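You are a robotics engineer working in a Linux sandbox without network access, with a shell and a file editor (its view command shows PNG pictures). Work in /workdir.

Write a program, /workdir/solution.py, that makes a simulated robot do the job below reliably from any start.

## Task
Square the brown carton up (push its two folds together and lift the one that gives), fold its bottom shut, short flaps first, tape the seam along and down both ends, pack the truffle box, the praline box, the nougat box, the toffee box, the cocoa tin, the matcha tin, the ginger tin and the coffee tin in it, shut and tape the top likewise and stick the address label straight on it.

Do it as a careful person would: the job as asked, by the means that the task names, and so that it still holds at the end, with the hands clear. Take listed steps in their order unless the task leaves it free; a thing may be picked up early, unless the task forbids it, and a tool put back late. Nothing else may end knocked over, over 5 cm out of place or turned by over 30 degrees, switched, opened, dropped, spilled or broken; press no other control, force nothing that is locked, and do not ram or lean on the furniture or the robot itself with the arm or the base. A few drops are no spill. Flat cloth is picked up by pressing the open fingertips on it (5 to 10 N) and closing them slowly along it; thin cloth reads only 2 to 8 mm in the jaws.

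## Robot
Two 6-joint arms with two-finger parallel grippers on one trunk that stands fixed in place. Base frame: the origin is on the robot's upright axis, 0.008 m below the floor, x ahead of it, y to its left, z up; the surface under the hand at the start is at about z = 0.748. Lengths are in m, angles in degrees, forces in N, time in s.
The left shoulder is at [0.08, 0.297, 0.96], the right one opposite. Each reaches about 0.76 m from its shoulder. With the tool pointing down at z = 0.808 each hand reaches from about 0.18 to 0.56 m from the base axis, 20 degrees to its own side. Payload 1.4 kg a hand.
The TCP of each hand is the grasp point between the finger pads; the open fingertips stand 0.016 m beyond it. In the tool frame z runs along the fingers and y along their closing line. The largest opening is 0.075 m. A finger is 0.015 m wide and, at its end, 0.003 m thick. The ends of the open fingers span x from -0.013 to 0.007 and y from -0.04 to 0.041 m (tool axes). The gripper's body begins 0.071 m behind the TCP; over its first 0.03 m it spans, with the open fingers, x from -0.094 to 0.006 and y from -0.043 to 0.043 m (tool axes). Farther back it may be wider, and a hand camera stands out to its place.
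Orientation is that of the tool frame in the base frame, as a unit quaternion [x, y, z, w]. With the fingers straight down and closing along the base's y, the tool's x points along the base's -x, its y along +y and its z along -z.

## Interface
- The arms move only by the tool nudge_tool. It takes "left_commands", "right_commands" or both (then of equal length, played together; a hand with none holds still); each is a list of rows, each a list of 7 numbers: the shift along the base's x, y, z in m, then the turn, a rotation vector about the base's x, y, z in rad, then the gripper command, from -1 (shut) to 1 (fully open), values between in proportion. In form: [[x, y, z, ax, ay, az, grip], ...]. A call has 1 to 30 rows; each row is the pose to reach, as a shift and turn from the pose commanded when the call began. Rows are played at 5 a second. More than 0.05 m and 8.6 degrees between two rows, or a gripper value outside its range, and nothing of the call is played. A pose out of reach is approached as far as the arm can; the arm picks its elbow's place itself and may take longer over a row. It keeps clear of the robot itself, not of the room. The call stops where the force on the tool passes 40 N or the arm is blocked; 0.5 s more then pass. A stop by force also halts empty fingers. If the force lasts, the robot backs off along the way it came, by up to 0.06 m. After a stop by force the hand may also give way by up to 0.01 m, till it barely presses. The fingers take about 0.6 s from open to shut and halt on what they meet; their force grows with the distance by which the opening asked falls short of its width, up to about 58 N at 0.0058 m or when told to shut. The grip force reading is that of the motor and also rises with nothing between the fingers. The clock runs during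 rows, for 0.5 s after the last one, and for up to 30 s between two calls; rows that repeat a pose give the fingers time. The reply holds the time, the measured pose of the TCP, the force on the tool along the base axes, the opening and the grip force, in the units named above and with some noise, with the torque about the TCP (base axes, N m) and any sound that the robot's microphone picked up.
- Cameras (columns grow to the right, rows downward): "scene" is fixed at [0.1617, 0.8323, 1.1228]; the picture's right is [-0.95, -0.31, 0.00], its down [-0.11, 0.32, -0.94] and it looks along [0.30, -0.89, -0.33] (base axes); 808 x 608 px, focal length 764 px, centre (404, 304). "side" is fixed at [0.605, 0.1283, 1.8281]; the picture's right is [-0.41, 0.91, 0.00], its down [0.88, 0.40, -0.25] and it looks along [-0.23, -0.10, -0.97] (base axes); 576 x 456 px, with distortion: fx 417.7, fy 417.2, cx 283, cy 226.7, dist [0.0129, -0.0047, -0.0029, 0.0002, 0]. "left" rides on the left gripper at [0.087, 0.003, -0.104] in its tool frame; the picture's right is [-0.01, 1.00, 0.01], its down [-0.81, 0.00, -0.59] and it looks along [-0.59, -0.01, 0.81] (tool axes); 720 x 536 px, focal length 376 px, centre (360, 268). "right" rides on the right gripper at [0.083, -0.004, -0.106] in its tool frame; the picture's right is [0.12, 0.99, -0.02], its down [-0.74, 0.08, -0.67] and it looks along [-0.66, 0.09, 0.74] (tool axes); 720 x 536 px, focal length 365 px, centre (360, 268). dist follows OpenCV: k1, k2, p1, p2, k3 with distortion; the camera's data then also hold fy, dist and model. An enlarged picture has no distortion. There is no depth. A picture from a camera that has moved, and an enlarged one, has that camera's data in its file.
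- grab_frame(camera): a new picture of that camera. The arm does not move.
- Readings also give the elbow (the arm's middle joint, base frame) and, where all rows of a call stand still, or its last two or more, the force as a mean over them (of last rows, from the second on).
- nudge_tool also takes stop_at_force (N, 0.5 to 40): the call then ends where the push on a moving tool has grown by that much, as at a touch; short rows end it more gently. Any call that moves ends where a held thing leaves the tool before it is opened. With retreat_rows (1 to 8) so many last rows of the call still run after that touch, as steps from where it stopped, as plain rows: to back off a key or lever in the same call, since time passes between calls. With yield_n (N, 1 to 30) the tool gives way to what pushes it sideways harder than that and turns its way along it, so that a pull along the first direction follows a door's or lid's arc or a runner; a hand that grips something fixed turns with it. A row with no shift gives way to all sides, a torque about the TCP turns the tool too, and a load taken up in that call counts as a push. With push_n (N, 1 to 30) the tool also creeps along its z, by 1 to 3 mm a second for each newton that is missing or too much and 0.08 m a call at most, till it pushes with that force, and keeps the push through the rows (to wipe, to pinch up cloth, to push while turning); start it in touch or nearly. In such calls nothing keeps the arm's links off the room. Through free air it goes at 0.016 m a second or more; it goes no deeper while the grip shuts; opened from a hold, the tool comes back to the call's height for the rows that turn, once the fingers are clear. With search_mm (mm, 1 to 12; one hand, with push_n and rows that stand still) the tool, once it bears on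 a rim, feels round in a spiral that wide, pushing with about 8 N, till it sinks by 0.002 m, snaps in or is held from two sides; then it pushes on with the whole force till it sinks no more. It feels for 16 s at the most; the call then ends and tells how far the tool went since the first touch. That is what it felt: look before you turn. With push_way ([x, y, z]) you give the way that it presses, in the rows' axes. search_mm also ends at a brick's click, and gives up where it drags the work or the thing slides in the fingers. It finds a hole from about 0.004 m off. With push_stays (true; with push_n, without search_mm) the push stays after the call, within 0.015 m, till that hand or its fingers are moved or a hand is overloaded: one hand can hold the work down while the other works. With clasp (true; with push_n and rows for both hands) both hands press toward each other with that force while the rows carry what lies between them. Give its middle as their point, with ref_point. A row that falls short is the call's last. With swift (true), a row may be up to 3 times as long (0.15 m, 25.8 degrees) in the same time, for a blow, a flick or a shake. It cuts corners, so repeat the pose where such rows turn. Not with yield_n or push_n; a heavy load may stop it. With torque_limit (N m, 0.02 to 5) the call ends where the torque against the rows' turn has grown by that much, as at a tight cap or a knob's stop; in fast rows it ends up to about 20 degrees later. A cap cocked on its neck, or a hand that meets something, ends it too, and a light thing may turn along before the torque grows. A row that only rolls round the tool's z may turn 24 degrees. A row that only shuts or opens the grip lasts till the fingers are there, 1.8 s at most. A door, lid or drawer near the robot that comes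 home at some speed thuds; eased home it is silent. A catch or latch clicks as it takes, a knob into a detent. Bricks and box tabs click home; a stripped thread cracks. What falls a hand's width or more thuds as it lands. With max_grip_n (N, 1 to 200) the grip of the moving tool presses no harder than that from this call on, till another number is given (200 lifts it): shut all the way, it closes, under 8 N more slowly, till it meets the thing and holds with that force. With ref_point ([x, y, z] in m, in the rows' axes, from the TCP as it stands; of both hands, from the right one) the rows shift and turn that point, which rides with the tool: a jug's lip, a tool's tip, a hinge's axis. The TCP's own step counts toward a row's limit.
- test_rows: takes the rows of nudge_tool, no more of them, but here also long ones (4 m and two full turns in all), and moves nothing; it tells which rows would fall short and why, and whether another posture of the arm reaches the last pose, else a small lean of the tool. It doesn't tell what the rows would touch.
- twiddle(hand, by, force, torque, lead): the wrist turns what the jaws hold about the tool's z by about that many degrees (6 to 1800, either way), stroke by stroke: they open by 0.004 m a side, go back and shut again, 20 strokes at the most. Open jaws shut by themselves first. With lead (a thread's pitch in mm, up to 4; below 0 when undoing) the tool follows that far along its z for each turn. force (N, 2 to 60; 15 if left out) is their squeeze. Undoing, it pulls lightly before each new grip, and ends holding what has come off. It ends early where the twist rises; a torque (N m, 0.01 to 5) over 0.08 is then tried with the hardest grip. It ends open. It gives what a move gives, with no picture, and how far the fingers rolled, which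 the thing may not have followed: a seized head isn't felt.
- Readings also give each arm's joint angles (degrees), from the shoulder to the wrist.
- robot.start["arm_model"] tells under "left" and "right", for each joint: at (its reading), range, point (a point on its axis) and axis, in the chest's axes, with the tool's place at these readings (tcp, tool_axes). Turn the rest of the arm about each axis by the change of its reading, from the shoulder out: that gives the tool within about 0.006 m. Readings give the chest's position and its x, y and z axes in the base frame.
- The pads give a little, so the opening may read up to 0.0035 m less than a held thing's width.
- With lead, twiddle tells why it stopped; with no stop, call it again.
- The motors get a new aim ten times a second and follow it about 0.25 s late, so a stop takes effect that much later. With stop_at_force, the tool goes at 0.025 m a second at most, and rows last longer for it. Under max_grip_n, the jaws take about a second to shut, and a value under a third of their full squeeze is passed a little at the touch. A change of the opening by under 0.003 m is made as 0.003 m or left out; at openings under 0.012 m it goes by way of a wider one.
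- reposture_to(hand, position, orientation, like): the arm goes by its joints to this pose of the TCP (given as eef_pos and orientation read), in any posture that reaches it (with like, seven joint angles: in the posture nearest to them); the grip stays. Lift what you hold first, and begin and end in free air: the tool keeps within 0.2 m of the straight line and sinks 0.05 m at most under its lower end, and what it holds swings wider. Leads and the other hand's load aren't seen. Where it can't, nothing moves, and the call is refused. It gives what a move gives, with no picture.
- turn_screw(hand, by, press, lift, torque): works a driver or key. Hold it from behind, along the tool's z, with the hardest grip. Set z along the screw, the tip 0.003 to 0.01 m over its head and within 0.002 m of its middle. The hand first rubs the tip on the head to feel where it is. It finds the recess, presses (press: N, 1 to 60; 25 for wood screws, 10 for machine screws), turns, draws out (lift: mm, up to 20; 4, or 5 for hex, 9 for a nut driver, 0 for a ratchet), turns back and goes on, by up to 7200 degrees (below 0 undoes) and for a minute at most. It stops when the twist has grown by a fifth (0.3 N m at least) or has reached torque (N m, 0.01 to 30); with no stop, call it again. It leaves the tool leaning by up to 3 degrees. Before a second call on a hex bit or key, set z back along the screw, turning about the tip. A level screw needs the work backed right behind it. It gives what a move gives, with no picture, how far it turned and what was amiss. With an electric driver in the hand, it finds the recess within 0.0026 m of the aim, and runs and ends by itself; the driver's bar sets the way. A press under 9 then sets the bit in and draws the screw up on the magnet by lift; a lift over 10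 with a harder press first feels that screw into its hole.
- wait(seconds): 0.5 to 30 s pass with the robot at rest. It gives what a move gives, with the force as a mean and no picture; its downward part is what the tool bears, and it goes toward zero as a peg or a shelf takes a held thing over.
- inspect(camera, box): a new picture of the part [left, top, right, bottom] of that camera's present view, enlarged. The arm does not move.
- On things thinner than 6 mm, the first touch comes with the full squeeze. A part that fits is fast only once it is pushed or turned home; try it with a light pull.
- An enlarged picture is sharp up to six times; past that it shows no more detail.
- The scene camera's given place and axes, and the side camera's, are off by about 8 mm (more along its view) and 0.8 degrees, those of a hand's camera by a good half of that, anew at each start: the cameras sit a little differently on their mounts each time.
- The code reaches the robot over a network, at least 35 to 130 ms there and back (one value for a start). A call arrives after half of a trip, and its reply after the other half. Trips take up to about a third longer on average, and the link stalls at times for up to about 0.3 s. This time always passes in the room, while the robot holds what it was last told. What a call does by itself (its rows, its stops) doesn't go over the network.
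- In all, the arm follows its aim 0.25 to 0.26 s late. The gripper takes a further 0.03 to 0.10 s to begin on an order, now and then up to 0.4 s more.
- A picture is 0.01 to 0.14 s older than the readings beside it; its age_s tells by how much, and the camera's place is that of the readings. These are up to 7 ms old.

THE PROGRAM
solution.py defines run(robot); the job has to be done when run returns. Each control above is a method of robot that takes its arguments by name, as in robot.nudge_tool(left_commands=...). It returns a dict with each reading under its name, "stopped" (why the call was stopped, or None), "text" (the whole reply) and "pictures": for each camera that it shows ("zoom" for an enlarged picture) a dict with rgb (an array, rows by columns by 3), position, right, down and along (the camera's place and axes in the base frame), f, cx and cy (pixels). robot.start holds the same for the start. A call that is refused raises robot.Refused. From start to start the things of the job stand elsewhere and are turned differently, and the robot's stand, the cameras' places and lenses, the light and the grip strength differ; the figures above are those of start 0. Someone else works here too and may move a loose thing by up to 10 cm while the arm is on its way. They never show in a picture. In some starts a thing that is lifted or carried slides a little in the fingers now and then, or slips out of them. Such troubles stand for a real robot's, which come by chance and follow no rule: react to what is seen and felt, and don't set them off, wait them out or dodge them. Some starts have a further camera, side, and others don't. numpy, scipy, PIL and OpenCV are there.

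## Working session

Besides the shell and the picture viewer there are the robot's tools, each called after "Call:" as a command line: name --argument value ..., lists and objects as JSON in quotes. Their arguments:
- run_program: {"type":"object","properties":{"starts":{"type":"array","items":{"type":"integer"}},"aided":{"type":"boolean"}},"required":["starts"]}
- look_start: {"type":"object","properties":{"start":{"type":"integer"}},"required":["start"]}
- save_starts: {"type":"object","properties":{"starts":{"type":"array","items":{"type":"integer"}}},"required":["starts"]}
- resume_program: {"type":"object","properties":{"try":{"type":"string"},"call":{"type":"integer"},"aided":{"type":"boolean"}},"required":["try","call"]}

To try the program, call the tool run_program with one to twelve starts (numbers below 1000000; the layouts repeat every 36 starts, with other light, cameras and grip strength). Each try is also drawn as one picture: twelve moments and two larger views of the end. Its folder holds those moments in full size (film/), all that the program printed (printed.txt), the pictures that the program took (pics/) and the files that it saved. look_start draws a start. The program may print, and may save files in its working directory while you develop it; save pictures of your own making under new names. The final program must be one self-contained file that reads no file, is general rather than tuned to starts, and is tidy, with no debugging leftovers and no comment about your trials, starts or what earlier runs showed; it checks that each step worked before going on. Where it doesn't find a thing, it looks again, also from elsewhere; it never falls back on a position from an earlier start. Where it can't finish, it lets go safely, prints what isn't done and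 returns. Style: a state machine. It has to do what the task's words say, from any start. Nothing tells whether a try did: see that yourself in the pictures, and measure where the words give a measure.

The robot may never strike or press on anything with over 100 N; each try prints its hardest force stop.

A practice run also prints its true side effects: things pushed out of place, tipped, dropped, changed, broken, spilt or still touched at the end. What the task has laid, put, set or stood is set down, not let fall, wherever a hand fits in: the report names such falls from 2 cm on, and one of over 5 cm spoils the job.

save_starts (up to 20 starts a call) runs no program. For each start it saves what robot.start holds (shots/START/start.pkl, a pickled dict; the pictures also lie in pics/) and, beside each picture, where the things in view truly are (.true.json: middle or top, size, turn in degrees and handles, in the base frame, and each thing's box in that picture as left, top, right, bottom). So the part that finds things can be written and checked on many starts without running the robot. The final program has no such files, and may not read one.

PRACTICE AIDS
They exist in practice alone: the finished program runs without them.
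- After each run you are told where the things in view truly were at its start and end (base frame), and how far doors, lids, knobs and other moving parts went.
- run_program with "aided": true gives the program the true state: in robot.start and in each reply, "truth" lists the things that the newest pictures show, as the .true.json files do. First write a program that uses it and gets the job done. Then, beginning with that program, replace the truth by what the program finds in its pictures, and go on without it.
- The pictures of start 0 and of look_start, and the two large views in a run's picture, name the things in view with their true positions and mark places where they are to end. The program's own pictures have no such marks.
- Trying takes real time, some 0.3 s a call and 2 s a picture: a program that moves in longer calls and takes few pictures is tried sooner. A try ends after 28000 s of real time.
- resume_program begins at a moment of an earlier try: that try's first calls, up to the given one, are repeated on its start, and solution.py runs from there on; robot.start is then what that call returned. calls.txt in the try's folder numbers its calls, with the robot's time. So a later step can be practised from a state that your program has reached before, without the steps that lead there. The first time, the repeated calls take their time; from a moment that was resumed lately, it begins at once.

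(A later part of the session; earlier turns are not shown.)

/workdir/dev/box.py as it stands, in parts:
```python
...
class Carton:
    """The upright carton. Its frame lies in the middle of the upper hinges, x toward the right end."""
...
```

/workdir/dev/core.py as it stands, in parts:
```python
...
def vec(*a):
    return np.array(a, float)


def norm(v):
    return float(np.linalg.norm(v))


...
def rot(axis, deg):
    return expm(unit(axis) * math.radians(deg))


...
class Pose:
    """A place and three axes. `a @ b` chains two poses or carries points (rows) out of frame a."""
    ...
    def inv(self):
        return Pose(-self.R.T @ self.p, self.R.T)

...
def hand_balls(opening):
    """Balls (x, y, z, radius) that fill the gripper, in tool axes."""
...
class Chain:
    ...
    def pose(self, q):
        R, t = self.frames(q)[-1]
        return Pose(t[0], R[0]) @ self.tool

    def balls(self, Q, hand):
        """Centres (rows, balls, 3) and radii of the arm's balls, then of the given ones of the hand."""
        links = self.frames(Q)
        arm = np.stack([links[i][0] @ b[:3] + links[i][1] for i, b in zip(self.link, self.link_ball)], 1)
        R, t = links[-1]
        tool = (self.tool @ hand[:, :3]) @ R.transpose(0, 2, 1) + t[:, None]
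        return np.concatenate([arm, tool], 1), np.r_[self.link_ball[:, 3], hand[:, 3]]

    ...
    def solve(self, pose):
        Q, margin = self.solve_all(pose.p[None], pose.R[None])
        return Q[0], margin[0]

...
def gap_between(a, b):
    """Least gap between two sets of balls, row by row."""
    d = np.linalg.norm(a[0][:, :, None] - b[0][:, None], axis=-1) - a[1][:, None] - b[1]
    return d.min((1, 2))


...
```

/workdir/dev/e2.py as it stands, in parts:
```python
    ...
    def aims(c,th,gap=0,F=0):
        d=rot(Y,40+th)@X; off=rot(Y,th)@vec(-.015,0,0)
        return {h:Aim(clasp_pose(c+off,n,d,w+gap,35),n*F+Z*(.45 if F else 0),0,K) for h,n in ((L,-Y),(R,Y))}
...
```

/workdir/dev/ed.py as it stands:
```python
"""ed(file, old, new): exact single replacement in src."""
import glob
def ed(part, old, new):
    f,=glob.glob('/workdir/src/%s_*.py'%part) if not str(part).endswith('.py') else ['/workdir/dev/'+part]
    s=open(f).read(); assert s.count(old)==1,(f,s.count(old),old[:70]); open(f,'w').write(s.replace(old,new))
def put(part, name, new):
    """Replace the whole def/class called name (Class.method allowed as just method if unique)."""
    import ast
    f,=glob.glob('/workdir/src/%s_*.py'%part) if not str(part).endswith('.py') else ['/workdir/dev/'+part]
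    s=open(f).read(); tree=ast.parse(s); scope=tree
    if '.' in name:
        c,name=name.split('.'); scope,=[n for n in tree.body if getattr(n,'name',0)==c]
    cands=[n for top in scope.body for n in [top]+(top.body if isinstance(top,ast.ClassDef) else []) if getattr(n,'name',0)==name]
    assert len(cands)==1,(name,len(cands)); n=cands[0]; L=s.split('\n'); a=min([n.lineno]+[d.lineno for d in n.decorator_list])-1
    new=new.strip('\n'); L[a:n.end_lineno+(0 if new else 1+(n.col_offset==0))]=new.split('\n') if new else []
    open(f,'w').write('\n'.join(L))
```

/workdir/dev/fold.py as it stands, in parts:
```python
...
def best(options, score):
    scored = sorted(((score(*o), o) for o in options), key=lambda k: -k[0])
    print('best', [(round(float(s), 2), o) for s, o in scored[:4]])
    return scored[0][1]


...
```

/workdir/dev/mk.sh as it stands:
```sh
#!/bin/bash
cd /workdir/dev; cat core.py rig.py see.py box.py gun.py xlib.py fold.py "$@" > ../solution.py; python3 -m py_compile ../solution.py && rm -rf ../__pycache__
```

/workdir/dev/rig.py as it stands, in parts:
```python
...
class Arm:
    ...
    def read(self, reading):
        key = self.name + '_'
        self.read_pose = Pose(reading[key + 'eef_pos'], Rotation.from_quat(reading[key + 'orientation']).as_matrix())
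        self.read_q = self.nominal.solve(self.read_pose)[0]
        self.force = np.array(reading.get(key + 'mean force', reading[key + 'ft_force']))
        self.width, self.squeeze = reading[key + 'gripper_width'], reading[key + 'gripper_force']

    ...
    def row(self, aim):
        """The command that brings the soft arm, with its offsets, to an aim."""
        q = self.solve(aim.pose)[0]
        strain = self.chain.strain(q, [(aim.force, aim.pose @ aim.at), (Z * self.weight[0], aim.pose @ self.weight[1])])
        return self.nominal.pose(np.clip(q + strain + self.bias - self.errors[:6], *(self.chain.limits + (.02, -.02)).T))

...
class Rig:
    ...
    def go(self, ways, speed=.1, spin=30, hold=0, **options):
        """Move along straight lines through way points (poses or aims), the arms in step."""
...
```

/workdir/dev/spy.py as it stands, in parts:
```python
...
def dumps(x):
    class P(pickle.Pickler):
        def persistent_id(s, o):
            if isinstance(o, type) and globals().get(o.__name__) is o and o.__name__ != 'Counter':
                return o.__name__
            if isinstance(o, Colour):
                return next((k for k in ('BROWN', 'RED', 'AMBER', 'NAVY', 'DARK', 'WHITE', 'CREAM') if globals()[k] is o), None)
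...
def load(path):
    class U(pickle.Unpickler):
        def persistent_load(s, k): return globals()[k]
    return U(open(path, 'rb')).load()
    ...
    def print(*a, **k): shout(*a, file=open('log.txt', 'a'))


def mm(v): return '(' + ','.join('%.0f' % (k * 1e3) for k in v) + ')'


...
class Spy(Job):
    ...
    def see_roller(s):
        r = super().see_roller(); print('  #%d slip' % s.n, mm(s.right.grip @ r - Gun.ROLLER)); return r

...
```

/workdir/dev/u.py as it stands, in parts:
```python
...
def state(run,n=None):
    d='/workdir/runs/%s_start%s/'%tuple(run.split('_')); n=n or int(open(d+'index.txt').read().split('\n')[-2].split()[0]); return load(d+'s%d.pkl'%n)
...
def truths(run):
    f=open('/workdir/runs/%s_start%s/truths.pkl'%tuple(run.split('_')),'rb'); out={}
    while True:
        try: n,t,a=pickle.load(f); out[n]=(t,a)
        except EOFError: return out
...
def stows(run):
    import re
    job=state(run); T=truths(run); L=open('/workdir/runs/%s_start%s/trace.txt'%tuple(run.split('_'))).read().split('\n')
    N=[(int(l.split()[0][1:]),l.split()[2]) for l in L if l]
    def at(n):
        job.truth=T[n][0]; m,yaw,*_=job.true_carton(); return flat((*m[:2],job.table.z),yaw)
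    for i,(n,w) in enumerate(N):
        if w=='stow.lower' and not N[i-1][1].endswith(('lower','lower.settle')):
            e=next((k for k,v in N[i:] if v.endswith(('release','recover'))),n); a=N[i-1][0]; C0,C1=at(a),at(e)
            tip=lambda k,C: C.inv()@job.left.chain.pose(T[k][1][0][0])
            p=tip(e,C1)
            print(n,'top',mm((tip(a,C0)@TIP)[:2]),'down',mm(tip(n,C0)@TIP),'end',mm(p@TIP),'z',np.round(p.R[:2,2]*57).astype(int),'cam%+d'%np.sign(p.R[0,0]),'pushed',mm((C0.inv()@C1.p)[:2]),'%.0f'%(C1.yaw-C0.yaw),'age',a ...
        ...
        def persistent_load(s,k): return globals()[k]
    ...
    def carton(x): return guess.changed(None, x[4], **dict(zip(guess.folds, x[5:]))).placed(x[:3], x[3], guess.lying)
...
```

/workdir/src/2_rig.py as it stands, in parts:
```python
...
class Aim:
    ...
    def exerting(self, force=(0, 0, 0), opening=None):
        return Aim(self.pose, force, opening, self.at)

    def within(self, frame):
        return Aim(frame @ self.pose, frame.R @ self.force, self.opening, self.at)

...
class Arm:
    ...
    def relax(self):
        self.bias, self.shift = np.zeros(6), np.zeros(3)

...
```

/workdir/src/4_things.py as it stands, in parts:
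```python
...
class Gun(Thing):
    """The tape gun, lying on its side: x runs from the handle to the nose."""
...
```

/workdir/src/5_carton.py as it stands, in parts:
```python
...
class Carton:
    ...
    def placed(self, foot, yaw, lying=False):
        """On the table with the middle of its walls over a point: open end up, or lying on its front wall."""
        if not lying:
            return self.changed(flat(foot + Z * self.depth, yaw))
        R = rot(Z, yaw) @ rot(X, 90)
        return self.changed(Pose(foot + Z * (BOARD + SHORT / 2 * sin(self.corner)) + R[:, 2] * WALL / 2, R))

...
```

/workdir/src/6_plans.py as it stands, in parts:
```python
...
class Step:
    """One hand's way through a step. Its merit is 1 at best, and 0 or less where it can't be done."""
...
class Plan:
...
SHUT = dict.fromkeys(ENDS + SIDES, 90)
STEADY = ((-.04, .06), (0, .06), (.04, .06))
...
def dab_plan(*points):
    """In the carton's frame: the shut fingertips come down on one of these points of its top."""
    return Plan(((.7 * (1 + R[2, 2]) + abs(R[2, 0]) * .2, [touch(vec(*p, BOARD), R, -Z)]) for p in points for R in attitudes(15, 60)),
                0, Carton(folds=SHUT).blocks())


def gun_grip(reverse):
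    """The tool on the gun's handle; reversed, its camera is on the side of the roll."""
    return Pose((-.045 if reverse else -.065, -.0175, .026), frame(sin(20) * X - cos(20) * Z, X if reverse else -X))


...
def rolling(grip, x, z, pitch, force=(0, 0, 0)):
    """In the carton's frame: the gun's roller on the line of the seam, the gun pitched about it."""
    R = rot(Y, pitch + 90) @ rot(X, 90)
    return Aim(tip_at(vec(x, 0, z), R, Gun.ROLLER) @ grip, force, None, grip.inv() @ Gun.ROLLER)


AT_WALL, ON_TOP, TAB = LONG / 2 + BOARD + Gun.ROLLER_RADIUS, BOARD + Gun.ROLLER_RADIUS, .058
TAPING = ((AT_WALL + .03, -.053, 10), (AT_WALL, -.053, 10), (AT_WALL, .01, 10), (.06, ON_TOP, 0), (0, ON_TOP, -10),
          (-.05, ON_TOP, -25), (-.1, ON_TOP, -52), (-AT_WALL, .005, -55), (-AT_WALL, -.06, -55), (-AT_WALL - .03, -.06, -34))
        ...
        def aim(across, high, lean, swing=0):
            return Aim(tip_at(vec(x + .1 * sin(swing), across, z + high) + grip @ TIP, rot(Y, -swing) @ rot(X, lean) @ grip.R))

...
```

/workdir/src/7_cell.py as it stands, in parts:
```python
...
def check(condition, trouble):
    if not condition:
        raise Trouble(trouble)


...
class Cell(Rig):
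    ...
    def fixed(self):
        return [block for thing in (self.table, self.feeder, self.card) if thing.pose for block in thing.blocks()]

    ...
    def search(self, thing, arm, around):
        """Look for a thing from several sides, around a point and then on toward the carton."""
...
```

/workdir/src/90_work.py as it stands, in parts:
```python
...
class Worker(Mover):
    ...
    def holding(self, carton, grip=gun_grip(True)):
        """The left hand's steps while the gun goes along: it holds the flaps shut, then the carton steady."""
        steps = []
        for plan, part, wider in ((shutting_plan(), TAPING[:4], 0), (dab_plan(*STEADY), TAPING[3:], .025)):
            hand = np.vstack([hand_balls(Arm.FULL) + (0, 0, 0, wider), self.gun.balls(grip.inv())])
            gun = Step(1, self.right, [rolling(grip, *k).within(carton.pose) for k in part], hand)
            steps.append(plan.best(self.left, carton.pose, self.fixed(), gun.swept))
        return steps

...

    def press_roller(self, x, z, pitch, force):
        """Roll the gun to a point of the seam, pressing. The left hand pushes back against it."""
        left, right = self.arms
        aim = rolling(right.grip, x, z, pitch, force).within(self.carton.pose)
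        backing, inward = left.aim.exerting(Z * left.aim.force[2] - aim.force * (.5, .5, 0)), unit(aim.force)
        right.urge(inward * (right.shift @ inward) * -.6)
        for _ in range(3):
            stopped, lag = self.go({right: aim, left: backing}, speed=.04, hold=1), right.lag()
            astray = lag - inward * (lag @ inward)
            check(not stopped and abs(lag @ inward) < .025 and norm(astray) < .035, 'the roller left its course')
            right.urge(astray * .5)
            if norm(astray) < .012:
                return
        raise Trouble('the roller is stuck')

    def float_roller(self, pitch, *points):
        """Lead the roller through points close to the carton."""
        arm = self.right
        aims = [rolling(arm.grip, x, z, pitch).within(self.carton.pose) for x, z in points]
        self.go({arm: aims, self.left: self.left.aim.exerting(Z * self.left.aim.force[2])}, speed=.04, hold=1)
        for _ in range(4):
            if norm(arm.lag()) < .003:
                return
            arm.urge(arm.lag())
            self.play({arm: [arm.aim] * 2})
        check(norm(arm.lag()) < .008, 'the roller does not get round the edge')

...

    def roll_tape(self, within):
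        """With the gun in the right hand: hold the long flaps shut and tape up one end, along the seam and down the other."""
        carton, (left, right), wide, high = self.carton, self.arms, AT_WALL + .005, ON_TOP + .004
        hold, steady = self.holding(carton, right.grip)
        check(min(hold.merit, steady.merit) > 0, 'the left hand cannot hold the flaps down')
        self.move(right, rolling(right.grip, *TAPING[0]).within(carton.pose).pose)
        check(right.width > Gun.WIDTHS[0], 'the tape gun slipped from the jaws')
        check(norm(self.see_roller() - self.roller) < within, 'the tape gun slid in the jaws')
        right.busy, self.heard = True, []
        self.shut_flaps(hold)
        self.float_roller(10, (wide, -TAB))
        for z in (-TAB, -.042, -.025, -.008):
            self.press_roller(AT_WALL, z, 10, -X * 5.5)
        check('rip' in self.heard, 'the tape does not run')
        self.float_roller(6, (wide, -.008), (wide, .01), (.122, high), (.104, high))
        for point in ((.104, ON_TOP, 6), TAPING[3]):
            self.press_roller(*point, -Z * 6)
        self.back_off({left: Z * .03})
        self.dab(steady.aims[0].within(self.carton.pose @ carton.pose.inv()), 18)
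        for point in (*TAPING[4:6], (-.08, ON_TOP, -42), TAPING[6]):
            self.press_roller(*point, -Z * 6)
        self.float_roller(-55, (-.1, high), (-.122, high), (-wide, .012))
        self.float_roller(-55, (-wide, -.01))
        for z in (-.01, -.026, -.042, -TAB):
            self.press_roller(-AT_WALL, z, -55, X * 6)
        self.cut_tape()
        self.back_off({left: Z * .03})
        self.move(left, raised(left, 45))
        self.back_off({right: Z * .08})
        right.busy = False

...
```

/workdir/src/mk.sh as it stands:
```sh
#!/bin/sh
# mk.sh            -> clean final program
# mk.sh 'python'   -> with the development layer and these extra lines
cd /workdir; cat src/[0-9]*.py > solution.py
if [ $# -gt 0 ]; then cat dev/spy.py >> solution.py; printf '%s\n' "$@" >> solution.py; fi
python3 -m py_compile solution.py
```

```bash
cd /workdir && sed -n 1,125p src/6_plans.py; grep -n "STEADY" src/6_plans.py; sed -n 57,61p dev/u.py; grep -n "def gap_between" -A8 src/1_core.py; grep -n "self.link" -B2 -A4 src/1_core.py | head -50
```

```text
# ---------------------------------------------------------------- choosing how a hand does a step

def attitudes(step, steepest=90):
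    """Tool axes that point down or lean up to so far, with every roll."""
    return np.array([rot(heading(toward), lean) @ DOWN @ rot(Z, roll) for lean in range(0, steepest + 1, step)
                     for toward in np.linspace(0, 360, max(1, round(360 / step * sin(lean))), endpoint=False)
                     for roll in range(0, 360, step)])


DOWN, NOWHERE = frame(-Z, -X), np.zeros((0, 4))
ATTITUDES = attitudes(15)
PAD = vec(-.003, 0, .006)
FINGER_TIP = np.array([(x, y, .016) for x in (-.013, .007) for y in (-.0023, .0023)])


def touch(point, R, way, force=0):
    """The shut fingertips bear on a point, with the corner or edge that is foremost along a way."""
    ahead = FINGER_TIP @ (way @ R)
    at = FINGER_TIP[ahead > ahead.max() - 1e-4].mean(0)
    return Aim(tip_at(point, R, at), way * force, None, at)


def ease(gap):
    """1 for a gap that is ample, 0 for one that is too tight."""
    return np.minimum(gap / .015 + .3, 1)


class Step:
    """One hand's way through a step. Its merit is 1 at best, and 0 or less where it can't be done."""

    def __init__(self, merit=-1., arm=None, aims=(), hand=None):
        self.merit, self.arm, self.aims, self.hand = merit, arm, aims, hand

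    @cached_property
    def balls(self):
        return self.arm.balls(np.array([self.arm.solve(aim.pose)[0] for aim in self.aims]), self.hand)

    @property
    def swept(self):
        """Centres and radii of all the room that the arm needs on the way."""
        centres, radii = self.balls
        return centres.reshape(1, -1, 3), np.tile(radii, len(centres))


class Plan:
    """All the ways (a cost and aims each) in which a hand could do a step, in a frame that is placed later."""

    def __init__(self, ways, opening=0, near=(), load=None):
        costs, self.ways = zip(*ways)
        self.P, self.R = (np.array([[getattr(aim.pose, part) for aim in way] for way in self.ways]) for part in 'pR')
        self.hand, self.near = hand_balls(opening), near
        room = np.ones(len(costs))
        for block in near:
            centres = self.P[:, :, None] + self.hand[:, :3] @ self.R.swapaxes(2, 3)
            room = np.minimum(room, ease((block.distance(centres) - self.hand[:, 3])[..., 8:].min((1, 2))))
        self.kept = np.flatnonzero(room > 0)
        self.P, self.R, self.room, self.worth = (k[self.kept] for k in (self.P, self.R, room, np.exp(-np.array(costs))))
        self.hand = self.hand if load is None else np.vstack([self.hand, load])

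    def best(self, arm, frames, blocks, other=None, least=0.):
        """The best way for an arm, with the plan's frame in one place or in one for each aim."""
        frames = frames if isinstance(frames, list) else [frames] * self.P.shape[1]
        p, R = np.array([f.p for f in frames]), np.array([f.R for f in frames])
        Q, margin = arm.chain.solve_all(((R @ self.P[..., None])[..., 0] + p).reshape(-1, 3), (R @ self.R).reshape(-1, 3, 3))
        Q, bound = Q.reshape(-1, len(frames), 6), np.minimum(margin.reshape(-1, len(frames)).min(1) / 16, self.room)
        order, space, chosen = np.argsort(-bound * self.worth), Space(arm.chain, self.hand, blocks, other), None
        for start in range(0, len(order), 12):
            some = order[start:start + 12]
            if bound[some[0]] * self.worth[some[0]] <= least:
                break
            gaps = space.gaps(Q[some].reshape(-1, 6)).reshape(len(some), -1).min(1)
            centres, radii = arm.chain.balls(Q[some].reshape(-1, 6), NOWHERE)
            centres = (centres.reshape(len(some), len(frames), -1, 3) - p[:, None]) @ R
            for block in self.near:
                gaps = np.minimum(gaps, (block.distance(centres) - radii).min((1, 2)))
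            merits = np.minimum(bound[some], ease(gaps)) * self.worth[some]
            if merits.max() > least:
                least, chosen = float(merits.max()), self.ways[self.kept[some[merits.argmax()]]]
        return Step(least, arm, [aim.within(f) for aim, f in zip(chosen, frames)], self.hand) if chosen else Step()


def finest(steps):
    return max(steps, key=lambda step: step.merit)


def pick_best(choices, merit, enough=1.):
    """Of (worth, choice) pairs, the choice for which worth times merit(choice, least) is most, or None."""
    best, chosen = 0, None
    for worth, choice in sorted(choices, key=lambda pair: -pair[0]):
        if worth * enough <= best * 1.05:
            break
        value = worth * min(merit(choice, best / worth), enough)
        if value > best:
            best, chosen = value, choice
    return chosen


# ---------------------------------------------------------------- the ways of each step

OPENING = ((9, 18), (18, 15), (30, 9), (45, 6), (60, 4), (75, 3), (90, 2.5))
BENDING = (90, 100, 110, 120, 130, 138)


@cache
def squaring_plan(side, off, start):
    """The frame lies on the table under the left fold, x toward the right one.

    The aims: over the table, beside the fold, at it, through the corner angles of OPENING, then those of BENDING.
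    The left fingertips bear on the lower board of their fold, the right fingers' flank on the upper board of theirs.
    """
    angles = [start] + [max(a, start) for a, _ in OPENING]

    def way(turn, tilt):
        def tip(x, z, lean, force, down=0):
            return touch(vec(x, off, z), rot(X, tilt) @ rot(Y, -side * lean) @ frame(-Z, turn * Y), -Z).exerting((side * force, 0, -down))

        forces = np.interp(angles, *zip(*OPENING))
        if side > 0:
            opening = [tip(-BOARD * sin(a), .001, np.interp(a, (30, 75), (24, 34)), force, force / 6) for a, force in zip(angles, forces)]
            bending = [tip(-.007, .05, 40, 0)] + [tip(-.006, .05, 58, a / 35) for a in BENDING]
        else:
            opening = [tip(LONG + .001 + SHORT * cos(a) + BOARD * sin(a), max(SHORT * sin(a) - .004 - a / 9000, .003), 7, force)
                       for a, force in zip(angles, forces)]
227:STEADY = ((-.04, .06), (0, .06), (.04, .06))
def truths(run):
    f=open('/workdir/runs/%s_start%s/truths.pkl'%tuple(run.split('_')),'rb'); out={}
    while True:
        try: n,t,a=pickle.load(f); out[n]=(t,a)
        except EOFError: return out
232:def gap_between(a, b):
233-    """Least gap between two sets of balls, row by row."""
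234-    squares = (a[0] ** 2).sum(2)[:, :, None] + (b[0] ** 2).sum(2)[:, None] - 2 * a[0] @ b[0].swapaxes(1, 2)
235-    return (np.sqrt(np.abs(squares)) - a[1][:, None] - b[1]).reshape(len(squares), -1).min(1)
236-
237-
238-class Space:
239-    """The room as one arm has it, with its hand's balls and the other arm's. The robot keeps its body clear of open fingers."""
240-    OPEN_FINGERS = hand_balls(.075)[[4, 5, 10, 11, 18, 19, 24, 25]] + (0, 0, 0, .012)
154-        links += [(2, pitch - X * d, .04) for d in (0, .05, .1, .15, .2)]
155-        links += [(3, centre + Z * .055, .04), (3, (pitch + centre) / 2 + Z * .035, .036)]
156:        self.link, self.link_ball = [k[0] for k in links], np.array([[*k[1], k[2]] for k in links])
157-
158-    def frames(self, Q):
159-        """Turn and shift of each link for rows of joint angles."""
160-        R, t, out = np.eye(3)[None], np.zeros((1, 3)), []
--
179-        """Centres (rows, balls, 3) and radii of the arm's balls, then of the given ones of the hand."""
180-        links = self.frames(Q)
181:        arm = np.stack([links[i][0] @ b[:3] + links[i][1] for i, b in zip(self.link, self.link_ball)], 1)
182-        R, t = links[-1]
183-        tool = (self.tool @ hand[:, :3]) @ R.transpose(0, 2, 1) + t[:, None]
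184:        return np.concatenate([arm, tool], 1), np.r_[self.link_ball[:, 3], hand[:, 3]]
185-
186-    def solve_all(self, P, R):
187-        """Joint angles for rows of tool places and axes, and their margins in degrees (below 0: out of reach)."""
188-        w = P + R @ self.wrist - self.base
```

```bash
cd /workdir && dev/q <<'E'
from u import *
import re
for d in sorted(glob.glob('/workdir/runs/09[03]_*'))+sorted(glob.glob('/workdir/runs/101_*')):
    run=d.split('/')[-1].replace('_start','_')
    try: job=state(run,min(int(f.split('/s')[-1][:-4]) for f in glob.glob(d+'/s*.pkl'))); TT=truths(run)
    except Exception as e: continue
    L=open(d+'/trace.txt').read().split('\n')
    for i,l in enumerate(L):
        if 'float_roller' in l and re.search(r' l\(.*w0 ',l) and 'press_roller' in L[i-1]:
            n=int(l.split()[0][1:]); t,a=TT[n]
            out=[]
            for k in (0,3):
                (c1,r1),(c2,r2)=[arm.nominal.balls((a[j][k]-arm.errors[:6])[None],hand_balls(w)) for j,(arm,w) in enumerate(zip(job.arms,(0,.022)))]
                G=np.linalg.norm(c1[0][:,None]-c2[0],axis=2)-r1[:,None]-r2; p=np.unravel_index(G.argmin(),G.shape)
                out.append('%.0f L%d R%d'%(G.min()*1e3,*p))
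            print(run,n,out,re.search(r'T\S+ y\S+',l)[0],'!!' if 'reach' in l else '')
print(len(job.left.chain.link),job.left.chain.link)
E
```

```text
090_39 363 ['60 L3 R30', '45 L3 R30'] T(485,-75,132) y-39 
090_43 342 ['54 L3 R30', '45 L3 R30'] T(451,-103,132) y-44 
090_43 839 ['45 L4 R31', '23 L3 R30'] T(486,-121,53) y-48 
090_52 289 ['52 L4 R30', '40 L4 R30'] T(457,-148,132) y-48 
090_52 817 ['40 L3 R30', '19 L3 R30'] T(487,-121,52) y-49 
090_53 313 ['81 L4 R13', '72 L4 R12'] T(426,-111,131) y-39 
090_53 792 ['77 L3 R30', '67 L4 R30'] T(495,-134,52) y-41 
12 [1, 1, 1, 1, 1, 2, 2, 2, 2, 2, 3, 3]
```

```bash
cd /workdir && ls -la runs/101_start38/*.pkl | awk '{s+=$5} END {print s/1e6}'; du -sm runs/101_start38/v; ls runs/101_start38/truths.pkl; grep -ho "[a-z]* hand out of reach[^']*\('t[^\"]*\)\?" runs/0[6-9]*/trace.txt runs/1*/trace.txt | cut -c1-330 | awk 'NR%4==0' | head -14; grep -h "out of reach" runs/0[89]*/trace.txt runs/1*/trace.txt | awk '{print $3}' | sort | uniq -c; grep "^919\b\|^ *919" runs/101_start38/calls.txt | cut -c1-200
```

```text
110.728
141	runs/101_start38/v
right hand out of reach, approached as far as the arm can: row 2 (row 2: the arm would meet the other arm; short by 0.006 m and 1.0 degrees)
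right hand out of reach, approached as far as the arm can: row 16 (row 16: the arm would meet the robot
right hand out of reach, approached as far as the arm can: row 3 (row 3: the arm would meet the other arm; short by 0.007 m and 0.0 degrees)
left hand out of reach, approached as far as the arm can: row 1 (row 1: the arm would meet the other arm; short by 0.013 m and 4.0 degrees)
right hand out of reach, approached as far as the arm can: row 1 (row 1: the arm can't take that pose from this posture; short by 0.0 m and 6.0 degrees)
      2 bend.settle
      2 bend.travel
      1 carry_toward.unpinch
      5 grasp.travel
      5 roll_tape.float_roller
      1 see_carton.travel
      1 step.draw_back
919 1565.0 s nudge_toolls: cannot access 'runs/101_start38/truths.pkl': No such file or directory
```

```bash
cd /workdir && ls runs/101_start38/s*.pkl | tr '\n' ' ' | sed 's/runs.101_start38.//g'; dev/q <<'E'
from u import *
import u
job=state('101_38',max(n for n in [int(f.split('/s')[-1][:-4]) for f in glob.glob('/workdir/runs/101_start38/s*.pkl')] if n<900))
grip=gun_grip(True)
def hold(carton,wider,pts):
    hand=np.vstack([hand_balls(Arm.FULL)+(0,0,0,wider),job.gun.balls(grip.inv())])
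    gun=Step(1,job.right,[rolling(grip,*k).within(carton.pose) for k in TAPING[3:]],hand)
    s=dab_plan(*pts).best(job.left,carton.pose,job.fixed(),gun.swept)
    if s.merit<=0: return 'none'
    L,R=job.arms; L.relax(); R.relax(); R.held,R.grip=job.gun,grip
    ql=L.nominal.solve(L.row(s.aims[0].exerting(-Z*18)))[0]
    g=min(gap_between(L.nominal.balls(ql[None],hand_balls(0)),R.nominal.balls(R.nominal.solve(R.row(rolling(grip,x,z,-55).within(carton.pose)))[0][None],hand_balls(.075)))[0] for x,z in ((-.1,ON_TOP),(-.1,ON_TOP+.004),(-.122,ON_TOP+.004),(-.135,.012)))
    a=s.aims[0]
    return '%.2f x%.0f lean%.0f g%.0f'%(s.merit,(carton.pose.inv()@a.pose@a.at)[0]*1e3,math.degrees(math.acos(-a.pose.R[2,2])),g*1e3)
for closed,x,y,yaw in ((1,.497,-.112,-48),(1,.486,-.121,-48),(1,.475,-.13,-44),(1,.475,-.1,-44),(1,.516,-.125,-44),(1,.46,-.13,-50),(1,.475,-.13,-38),(0,.445,-.13,-46),(0,.457,-.148,-50)):
    c=Carton(closed=bool(closed),folds=SHUT).placed(vec(x,y,job.table.z),yaw)
    print(closed,x,y,yaw,[hold(c,w,p) for w,p in ((.025,STEADY),(.04,STEADY),(.04,STEADY+((.08,.06),)))])
E
```

```text
s114.pkl s131.pkl s152.pkl s173.pkl s185.pkl s200.pkl s317.pkl s349.pkl s412.pkl s418.pkl s43.pkl s432.pkl s445.pkl s513.pkl s529.pkl s587.pkl s617.pkl s648.pkl s698.pkl s72.pkl s751.pkl s766.pkl s788.pkl s826.pkl s843.pkl s94.pkl s942.pkl s98.pkl 1 0.497 -0.112 -48 ['0.39 x-40 lean60 g20', 'none', 'none']
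1 0.486 -0.121 -48 ['0.62 x-40 lean60 g28', '0.07 x-40 lean60 g28', '0.07 x-40 lean60 g28']
1 0.475 -0.13 -44 ['0.75 x-40 lean45 g39', '0.62 x-40 lean60 g49', '0.62 x-40 lean60 g49']
1 0.475 -0.1 -44 ['0.62 x-40 lean60 g46', '0.33 x-40 lean60 g46', '0.33 x-40 lean60 g46']
1 0.516 -0.125 -44 ['0.62 x-40 lean60 g42', '0.30 x-40 lean60 g42', '0.30 x-40 lean60 g42']
1 0.46 -0.13 -50 ['0.62 x-40 lean60 g32', '0.13 x-40 lean60 g32', '0.13 x-40 lean60 g32']
1 0.475 -0.13 -38 ['0.75 x0 lean45 g63', '0.75 x0 lean45 g63', '0.75 x0 lean45 g63']
0 0.445 -0.13 -46 ['0.62 x-40 lean60 g45', '0.29 x-40 lean60 g45', '0.29 x-40 lean60 g45']
0 0.457 -0.148 -50 ['0.33 x-40 lean60 g29', 'none', 'none']
```

```bash
cd /workdir && dev/q <<'E'
from ed import *
ed(90,"(dab_plan(*STEADY), TAPING[3:], .025)","(dab_plan(*STEADY), TAPING[3:], .028)")
ed(90,'''        self.go({arm: aims, self.left: self.left.aim.exerting(Z * self.left.aim.force[2])}, speed=.04, hold=1)
        for _ in range(4):''','''        stopped = self.go({arm: aims, self.left: self.left.aim.exerting(Z * self.left.aim.force[2])}, speed=.04, hold=1)
        check(not stopped, f'the gun was stopped: {stopped}')
        for _ in range(4):''')
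ed(90,'''        check(right.width > Gun.WIDTHS[0], 'the tape gun slipped from the jaws')
        check(norm(self.see_roller() - self.roller) < within, 'the tape gun slid in the jaws')
''','''        self.check_gun(within)
''')
ed(90,'''        self.float_roller(-55, (-.1, high), (-.122, high), (-wide, .012))
        self.float_roller(-55, (-wide, -.01))
''','''        self.go({left: left.aim.exerting(-Z * 9)})
        self.float_roller(-55, (-.1, high), (-.122, high), (-wide, .012))
        self.float_roller(-55, (-wide, -.01))
        self.go({left: left.aim.exerting(-Z * 18)})
''')
ed(90,'''    def roll_tape(self, within):''','''    def check_gun(self, within):
        """See that the gun lies in the jaws as it did before it was lifted. A nose that has sagged a little is allowed for."""
        arm = self.right
        check(arm.width > Gun.WIDTHS[0], 'the tape gun slipped from the jaws')
        slip = arm.grip.R @ (self.see_roller() - self.roller)
        if -.016 < slip[2] < -.005:
            arm.grip = Pose(arm.grip.p, rot(Y, math.degrees(slip[2] / (Gun.ROLLER - arm.grip.p)[0])) @ arm.grip.R)
            slip[2] = 0
        reach = min(arm.reach(rolling(arm.grip, *point).within(self.carton.pose).pose) for point in TAPING)
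        check(norm(slip) < within and reach > 0, 'the tape gun slid in the jaws')

    def roll_tape(self, within):''')
ed('spy.py','''            if isinstance(o, Colour):''','''            if isinstance(o, View) and hasattr(o, 'name'):
                return 'v/%s.pkl' % o.name
            if isinstance(o, Colour):''')
E
sed -n 1,60p src/3_see.py; cat src/7_cell.py
```

```text
# ---------------------------------------------------------------- pictures

def chroma(rgb):
    logs = np.log(rgb + 6)
    return np.stack([logs[..., 0] - logs[..., 1], logs[..., 2] - logs[..., 1]], -1)


def sample(image, pixels):
    rows = pixels.reshape(len(pixels), -1, 2).astype(np.float32)
    return cv2.remap(image, rows, None, cv2.INTER_LINEAR, borderMode=cv2.BORDER_REPLICATE).reshape(pixels.shape[:-1] + image.shape[2:])


class Colour:
    """Ranges of hue (degrees), of strength (0 to 1) and of lightness (the table's is 1)."""

    def __init__(self, hue=None, strength=(-1, 2), light=(-1, 9)):
        self.hue, self.strength, self.light = hue, strength, light

    def likeness(self, rgb):
        """1 for this colour, -1 for another, 0 where it is too dark to tell."""
        hue, strength, light = np.moveaxis(cv2.cvtColor(rgb.reshape(len(rgb), -1, 3), cv2.COLOR_RGB2HSV).reshape(rgb.shape), -1, 0)
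        alike = np.minimum(np.minimum(strength - self.strength[0], self.strength[1] - strength) / .06,
                           np.minimum(light - self.light[0], self.light[1] - light) / .06)
        if self.hue is None:
            return np.clip(alike, -1, 1)
        alike = np.minimum(alike, ((self.hue[1] - self.hue[0]) / 2 - np.abs(wrap(hue - sum(self.hue) / 2))) / 4)
        return np.clip(alike, -1, 1) * np.clip((light - .15) / .15, np.where(alike > 0, .4, 0), 1).astype(np.float32)


BROWN, RED, AMBER = Colour((20, 52), (.22, 2)), Colour((-8, 16), (.55, 2)), Colour((24, 44), (.58, 2))
NAVY, DARK = Colour((195, 235), (.12, 2), (-1, .8)), Colour(light=(-1, .55))
WHITE, CREAM = Colour(None, (-1, .15), (1.1, 9)), Colour(None, (-1, .3), (1.1, 9))


class View:
    """A picture, balanced on the grey table, and its camera (x right, y down, z along)."""
    COARSE = 6

    def __init__(self, data, arms, arm=None):
        rgb, self.f, self.centre = np.asarray(data['rgb'], np.uint8), data['f'], vec(data['cx'], data['cy']) - .5
        if data.get('dist') is not None:
            K, plain = (np.array([[self.f, 0, self.centre[0]], [0, fy, self.centre[1]], [0, 0, 1]]) for fy in (data['fy'], self.f))
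            rgb = cv2.undistort(rgb, K, np.array(data['dist']), None, plain)
        self.rgb, self.size = cv2.GaussianBlur(rgb, (0, 0), .7), vec(*rgb.shape[1::-1])
        self.given = self.pose = Pose(data['position'], frame(data['along'], vec(*data['right'])))
        self.arm, self.doubt = arm, np.repeat([.0015, .004], 3)
        if arm:
            self.read_q, self.mount = arm.read_q, arm.read_pose.inv() @ self.given
            self.pose = arm.camera(self.read_q, self.mount)
        self.gain, self.covered = self.balance(), self.cover(arms)

    def balance(self):
        few = self.rgb[::self.COARSE, ::self.COARSE].reshape(-1, 3).astype(np.float32)
        few = few[(few.max(1) < 250) & (few.max(1) > .5 * np.percentile(few.max(1), 85))]
        tints, grey, white = chroma(few), np.zeros(2), 170
        for width in (.25, .12, .06, .04):
            near = np.linalg.norm(tints - grey, axis=1) < width
            if near.sum() > 150:


# ---------------------------------------------------------------- knowing where things are

TABLE_ABOUT = .745


def check(condition, trouble):
    if not condition:
        raise Trouble(trouble)


def spread(Q, first, count):
    """So many postures that differ most from each other, in a short order."""
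    chosen = [first]
    for _ in range(count):
        chosen.append(Q[np.min([np.linalg.norm((Q - q) * (1, 1, 1, 1, 1.3, .6), axis=1) for q in chosen], 0).argmax()])
    order = [chosen.pop(0)]
    while chosen:
        order.append(chosen.pop(int(np.argmin([np.abs(q - order[-1]).max() for q in chosen]))))
    return order[1:]


def raised(arm, yaw, lean=0, out=.27, z=1.):
    """A pose well above the table, at a bearing from the arm's base."""
    return Pose(vec(*arm.chain.base[:2], z) + heading(yaw) * out, rot(Z, yaw) @ rot(Y, -lean) @ DOWN)


class Cell(Rig):
    """The robot, with what it has seen of the things around it."""

    def __init__(self, robot):
        super().__init__(robot, robot.start['arm_model'])
        self.goods, self.gun, self.feeder, self.card = all_goods(), Gun('tape gun'), Feeder('label feeder'), Card('card')
        self.table, self.carton, self.likely, self.views, self.scene_error, self.doubts = None, None, [], [], Pose(), 0
        self.mounts = {arm: View(robot.start['pictures'][arm.name], [], arm).mount for arm in self.arms}

    def loose(self):
        """The things that stand on the table and may be put elsewhere."""
        things = [good for good in self.goods if not good.packed] + [self.gun]
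        return [thing for thing in things if thing.pose and thing not in (self.left.held, self.right.held)]

    def fixed(self):
        return [block for thing in (self.table, self.feeder, self.card) if thing.pose for block in thing.blocks()]

    def blocks(self, *without):
        return self.fixed() + [block for thing in self.loose() + [self.carton] if thing not in without for block in thing.blocks()]

    def look(self, arm=None):
        """A new picture from a hand's camera, or from the scene camera."""
        camera = arm.name if arm else 'scene'
        view = View(self.call('grab_frame', camera=camera)['pictures'][camera], self.arms, arm)
        if not arm:
            view.pose = view.given @ self.scene_error
        return view

    def viewpoints(self, arm, target, distances, blocks, steep=.5):
        """Postures in which the hand's camera sees a point over its fingers."""
        mount = self.mounts[arm]
        sight = mount.R @ unit(vec(0, -.25, 1))
        R = ATTITUDES[(ATTITUDES @ sight)[:, 2] < -steep]
        P = np.vstack([target - R @ (mount.p + sight * distance) for distance in distances])
        Q, margin = arm.chain.solve_all(P, np.tile(R, (len(distances), 1, 1)))
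        Q = Q[margin > 10]
        Q = Q[self.space(arm, blocks, Arm.FULL, bool(self.other(arm).held)).gaps(Q) > .018] if len(Q) else Q
        check(len(Q), f'the {arm.name} hand finds no place to look from')
        return Q

    def aim_camera(self, arm, target, cost):
        """Bring a hand to the posture of least cost from which it sees a point."""
        self.move(arm, arm.chain.pose(min(self.viewpoints(arm, target, (.22, .3), self.blocks()), key=cost)), Arm.FULL)

    def overview(self):
        """Pictures of the whole table."""
        views, low = [], [Block(Pose((.6, 0, TABLE_ABOUT)), (.45, .9, .11))]
        for how in [(yaw, 0, .3, 1.) for yaw in (35, 0, -35)] + [(yaw, 15, .32, 1.08) for yaw in (-30, -5, 25)]:
            self.travel({arm: raised(arm, *how) for arm in self.arms}, low, Arm.FULL)
            views += [self.look(arm) for arm in self.arms]
        return views + [self.look()], low

    def calibrate(self):
        """Find the flat carton, look at it from many postures and work out the errors of arms and cameras from that."""
        views, low = self.overview()
        brown, sheet = votes(views, BROWN, TABLE_ABOUT), oblong(-1, 1, -1, 1) * (LONG + SHORT, WALL + 2 * FLAP) / 2
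        place, yaw, score = seek([(brown, filled(sheet * .95), 1), (brown, border(sheet * 1.12), -.5)], range(-150, -29, 3))
        check(score > .5, 'the flat carton is not in sight')
        low += [Block(Pose((place[0] + .37, 0, .9)), (.2, .6, .17)), Block(Pose((.5, place[1] * .7, 1)), (.5, .015, .5))]
        tours = [spread(self.viewpoints(arm, place + vec(0, arm.side * .06, TABLE_ABOUT), (.26, .31, .36), low, .55), arm.q, 8)
                 for arm in self.arms]
        for postures in zip(*tours):
            self.travel({arm: arm.chain.pose(q) for arm, q in zip(self.arms, postures)}, low[:2])
            views += [self.look(arm) for arm in self.arms]

        def cameras(x):
            errors = dict(zip(self.arms, x[4:34].reshape(2, -1)))
            return [v.arm.camera(v.read_q, v.mount, errors[v.arm]) if v.arm else v.given @ twist(x[34:]) for v in views]

        flat_carton, doubt = Carton(corner=2), np.r_[np.radians([1, .7, .7, 2, 2, 3]), np.repeat([.007, .004, .007], 3)]
        fit = Fit(lambda x: flat_carton.placed(x[:3], x[3], True).solids(), np.r_[place[:2], TABLE_ABOUT, yaw, np.zeros(36)],
                  np.r_[.03, .03, .015, 5, doubt, doubt, .006, .006, [.012] * 4], views, (45, 30, 18, 10, 6, 4, 3), 16, cameras)
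        check(fit.share > .5, 'the pictures of the flat carton do not agree')
        for arm, errors in zip(self.arms, fit.x[4:34].reshape(2, -1)):
            arm.calibrate(errors)
        for view, pose in zip(views, cameras(fit.x)):
            view.pose = pose
        self.scene_error, self.carton = twist(fit.x[34:]), flat_carton.placed(fit.x[:3], fit.x[3], True)
        self.table = Table(views, fit.x[2])
        return views

    def in_sight(self, views, height):
        """The cells of the table over which two pictures show this height."""
        points = CELLS + Z * (self.table.z + height)
        return (self.table.inside(CELLS) > -.03) & (sum(view.shows(points, view.project(points)) for view in views) > min(len(views) - 1, 1))

    def find(self, thing, views):
        """Seek a thing on the table. A good is sought where nothing else stands."""
        allowed = self.table.inside(CELLS) > -.03
        if isinstance(thing, Good):
            allowed = self.in_sight(views, .02)
            for block in [block for other in self.loose() if other is not thing for block in other.blocks()]:
                allowed &= block.distance(CELLS + Z * (self.table.z + .02)) > .012
        return thing.find(views, self.table.z, allowed)

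    def search(self, thing, arm, around):
        """Look for a thing from several sides, around a point and then on toward the carton."""
        views = []
        for target in np.linspace(around, self.carton.foot, 3, endpoint=False):
            for q in spread(self.viewpoints(arm, target, (.32, .4), self.blocks()), arm.q, 4):
                self.move(arm, arm.chain.pose(q), Arm.FULL)
                views += [self.look(arm)] + [self.look()] * (not views)
                if len(views) > 2 and self.find(thing, views):
                    return
            thing.upset = True
        raise Trouble(f'the {thing.name} is not to be found')

    def relocate(self, thing, arm, guess):
        """Measure a thing from a hand, and search for it if it is not near a guess. Tells whether it was."""
        thing.pose = guess
        there = thing.refine([self.look(arm)], guess)
        if not there:
            self.search(thing, arm, guess.p)
        return there

    def confirm(self, thing, arm):
        """Measure a thing from the hand that is about to take it. Returns how it lies against where it was thought to."""
        thought = thing.pose
        check(self.relocate(thing, arm, thought), f'the {thing.name} was not where it had been')
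        check(norm(thing.pose.p - thought.p) < .015 and angle(thing.pose.R, thought.R) < 12, f'the {thing.name} has shifted')
        return thing.pose @ thought.inv()

    def fit_carton(self, views, guess, handicap=0.):
        """How well the pictures bear out a carton near a guess (over 1 where they do), that carton and the cameras' places."""
        def carton(x):
            return guess.changed(None, x[4], **dict(zip(guess.folds, x[5:]))).placed(x[:3], x[3], guess.lying)

        fit = Fit(lambda x: carton(x).solids(), [*guess.middle[:2], self.table.z, guess.pose.yaw, guess.corner, *guess.folds.values()],
                  [.02, .02, .002, 8, .01 if guess.closed else 12, 6, 6, 6, 6], views, (36, 24, 16, 10, 6, 4, 3))
        return fit.overlap(BROWN) + .4 * fit.share - handicap, carton(fit.x), fit.cameras

    def seek_carton(self, views):
        """Guesses of the carton anywhere on the table, standing or lying."""
        carton, guesses = self.carton, []
        for lying, corner in ((False, 90), (True, 90)) if carton.closed else ((False, 80), (True, 75), (True, 35), (True, 3)):
            model = carton.changed(None, corner).placed(vec(0, 0, 0), 0, lying)
            high = model.points().max(0)
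            brown, outline = votes(views, BROWN, self.table.z + high[2] * .6), oblong(-1, 1, -1, 1) * high[:2]
            probes, allowed = [(brown, filled(outline * .85), 1), (brown, border(outline * 1.2), -.5)], self.in_sight(views, high[2] * .6)
            for yaws in np.arange(-180, 0, 6).reshape(5 if corner > 45 else 3, -1):
                place, yaw, _ = seek(probes, yaws, allowed)
                guesses.append(model.placed(place + Z * self.table.z, carton.pose.yaw + wrap(yaw - carton.pose.yaw, 180), lying))
        return guesses

    def see_carton(self, *others):
        """Look at the carton from both sides and measure it, beginning at the thought state and at other likely ones."""
        carton, arms = self.carton, [arm for arm in self.arms if not arm.held]
        for outward, enough in ((-5, 1.04), (20, 1), (5, .97)):
            target, halos, goals = carton.points().mean(0), [guess.halo() for guess in (carton, *others)], {}
            blocks = self.blocks() + halos[:1] + [Block(Pose((.5, np.clip(target[1], -.08, .08), 1)), (.5, .03, .5))]
            for arm in arms:
                Q, usual = self.viewpoints(arm, target, (.36, .42), blocks), arm.solve(raised(arm, arm.side * outward, 20, .3, 1.1))[0]
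                goals[arm] = arm.chain.pose(Q[np.linalg.norm((Q - usual) * (2, 1, 1, 1, 1, .5), axis=1).argmin()])
            self.travel(goals, self.blocks(), Arm.FULL, shunned=halos)
            *_, scene = views = [self.look(arm) for arm in arms] + [self.look()]
            scene.doubt = scene.doubt * (1 + len(arms))
            fits = [self.fit_carton(views, guess) for guess in dict.fromkeys((self.carton, carton, *others))]
            if max(fit[0] for fit in fits) < 1.13:
                fits += [self.fit_carton(views, guess) for guess in self.seek_carton(views)]
                fits.append(self.fit_carton(views, max(fits, key=lambda fit: fit[0])[1]))
            for side in carton.folds:
                low, high = np.percentile([guess.folds[side] for guess in (self.carton, *others)], (0, 100))
                if high - low > 10:
                    best = max(fits, key=lambda fit: fit[0])[1]
                    fits += [self.fit_carton(views, best.changed(**{side: fold}), .04) for fold in np.arange(low, min(high - 5, 65), 14)]
            quality, carton, cameras = max(fits, key=lambda fit: fit[0])
            if quality > enough:
                self.carton, self.views, self.scene_error = carton, views, scene.given.inv() @ cameras[scene]
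                scene.pose = cameras[scene]
                return carton
        raise Trouble('the carton is not to be made out')

    def confirm_carton(self, hand=None, within=.016):
        """With the hands where they are, make sure that the carton has stayed in its place. Returns it as one of them sees it.

        A difference that comes again after a new measurement lies with the cameras, so more is allowed then.
        """
        views = {arm: self.look(arm) for arm in (*self.arms, None) if not arm or arm.held is not self.gun}
        quality, carton, cameras = self.fit_carton(list(views.values()), self.carton)
        if quality < .95 - .07 * self.doubts or np.abs(carton.points() - self.carton.points())[:, :2].max() > within + .006 * self.doubts:
            self.doubts += 1
            raise Trouble('the carton has shifted')
        self.doubts, carton = 0, carton.changed(views[hand].pose @ cameras[views[hand]].inv() @ carton.pose)
        return carton.placed(vec(*carton.foot[:2], self.table.z), carton.pose.yaw, carton.lying)

    def move(self, arm, pose, opening=None, swept=None):
        """Bring one hand to a pose. The other one makes way if it is idle."""
        other, goals = self.other(arm), {arm: pose}
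        swept = swept or arm.balls(arm.solve(pose)[0], arm.hand(opening))
        if not other.busy and gap_between(swept, other.balls())[0] < .02:
            goals[other] = raised(other, other.side * 35)
        self.travel(goals, self.blocks(), {arm: opening})

    def approach(self, *steps, opening=None):
        """Bring hands to where their steps begin."""
        if len(steps) == 1:
            self.move(steps[0].arm, steps[0].aims[0].pose, opening, steps[0].swept)
        else:
            self.travel({step.arm: step.aims[0].pose for step in steps}, self.blocks(), opening)
        self.settle(*(step.arm for step in steps))
```

```bash
cd /workdir && dev/q <<'E'
from ed import *
ed('spy.py','''            if isinstance(o, View) and hasattr(o, 'name'):
                return 'v/%s.pkl' % o.name
''','''            if isinstance(o, np.ndarray) and o.dtype == np.uint8 and o.ndim == 3 and o.size > 1e6:
                return cv2.imencode('.jpg', o, [cv2.IMWRITE_JPEG_QUALITY, 97])[1].tobytes()
''')
ed('spy.py',"def persistent_load(s, k): return globals()[k]","def persistent_load(s, k): return cv2.imdecode(np.frombuffer(k, np.uint8), 1) if isinstance(k, bytes) else globals()[k]")
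E
rm -rf runs/100_*/v runs/100_*/s*.pkl; src/mk.sh "def UNTIL(job): return sum(job.failures.values())>8 or job.n>1700"; dev/q <<'E'
from u import *
job=state('101_38',200); print(len(dumps(job)))
job.right.held,job.right.grip,job.right.width=job.gun,gun_grip(True),.022
job.roller=job.right.grip.inv()@Gun.ROLLER
seen=job.right.grip.inv()@(Gun.ROLLER-Z*.01); job.see_roller=lambda: seen
job.check_gun(.01); print(mm(job.right.grip@seen-Gun.ROLLER))
E
```

```text
858477
(0,0,0)
```

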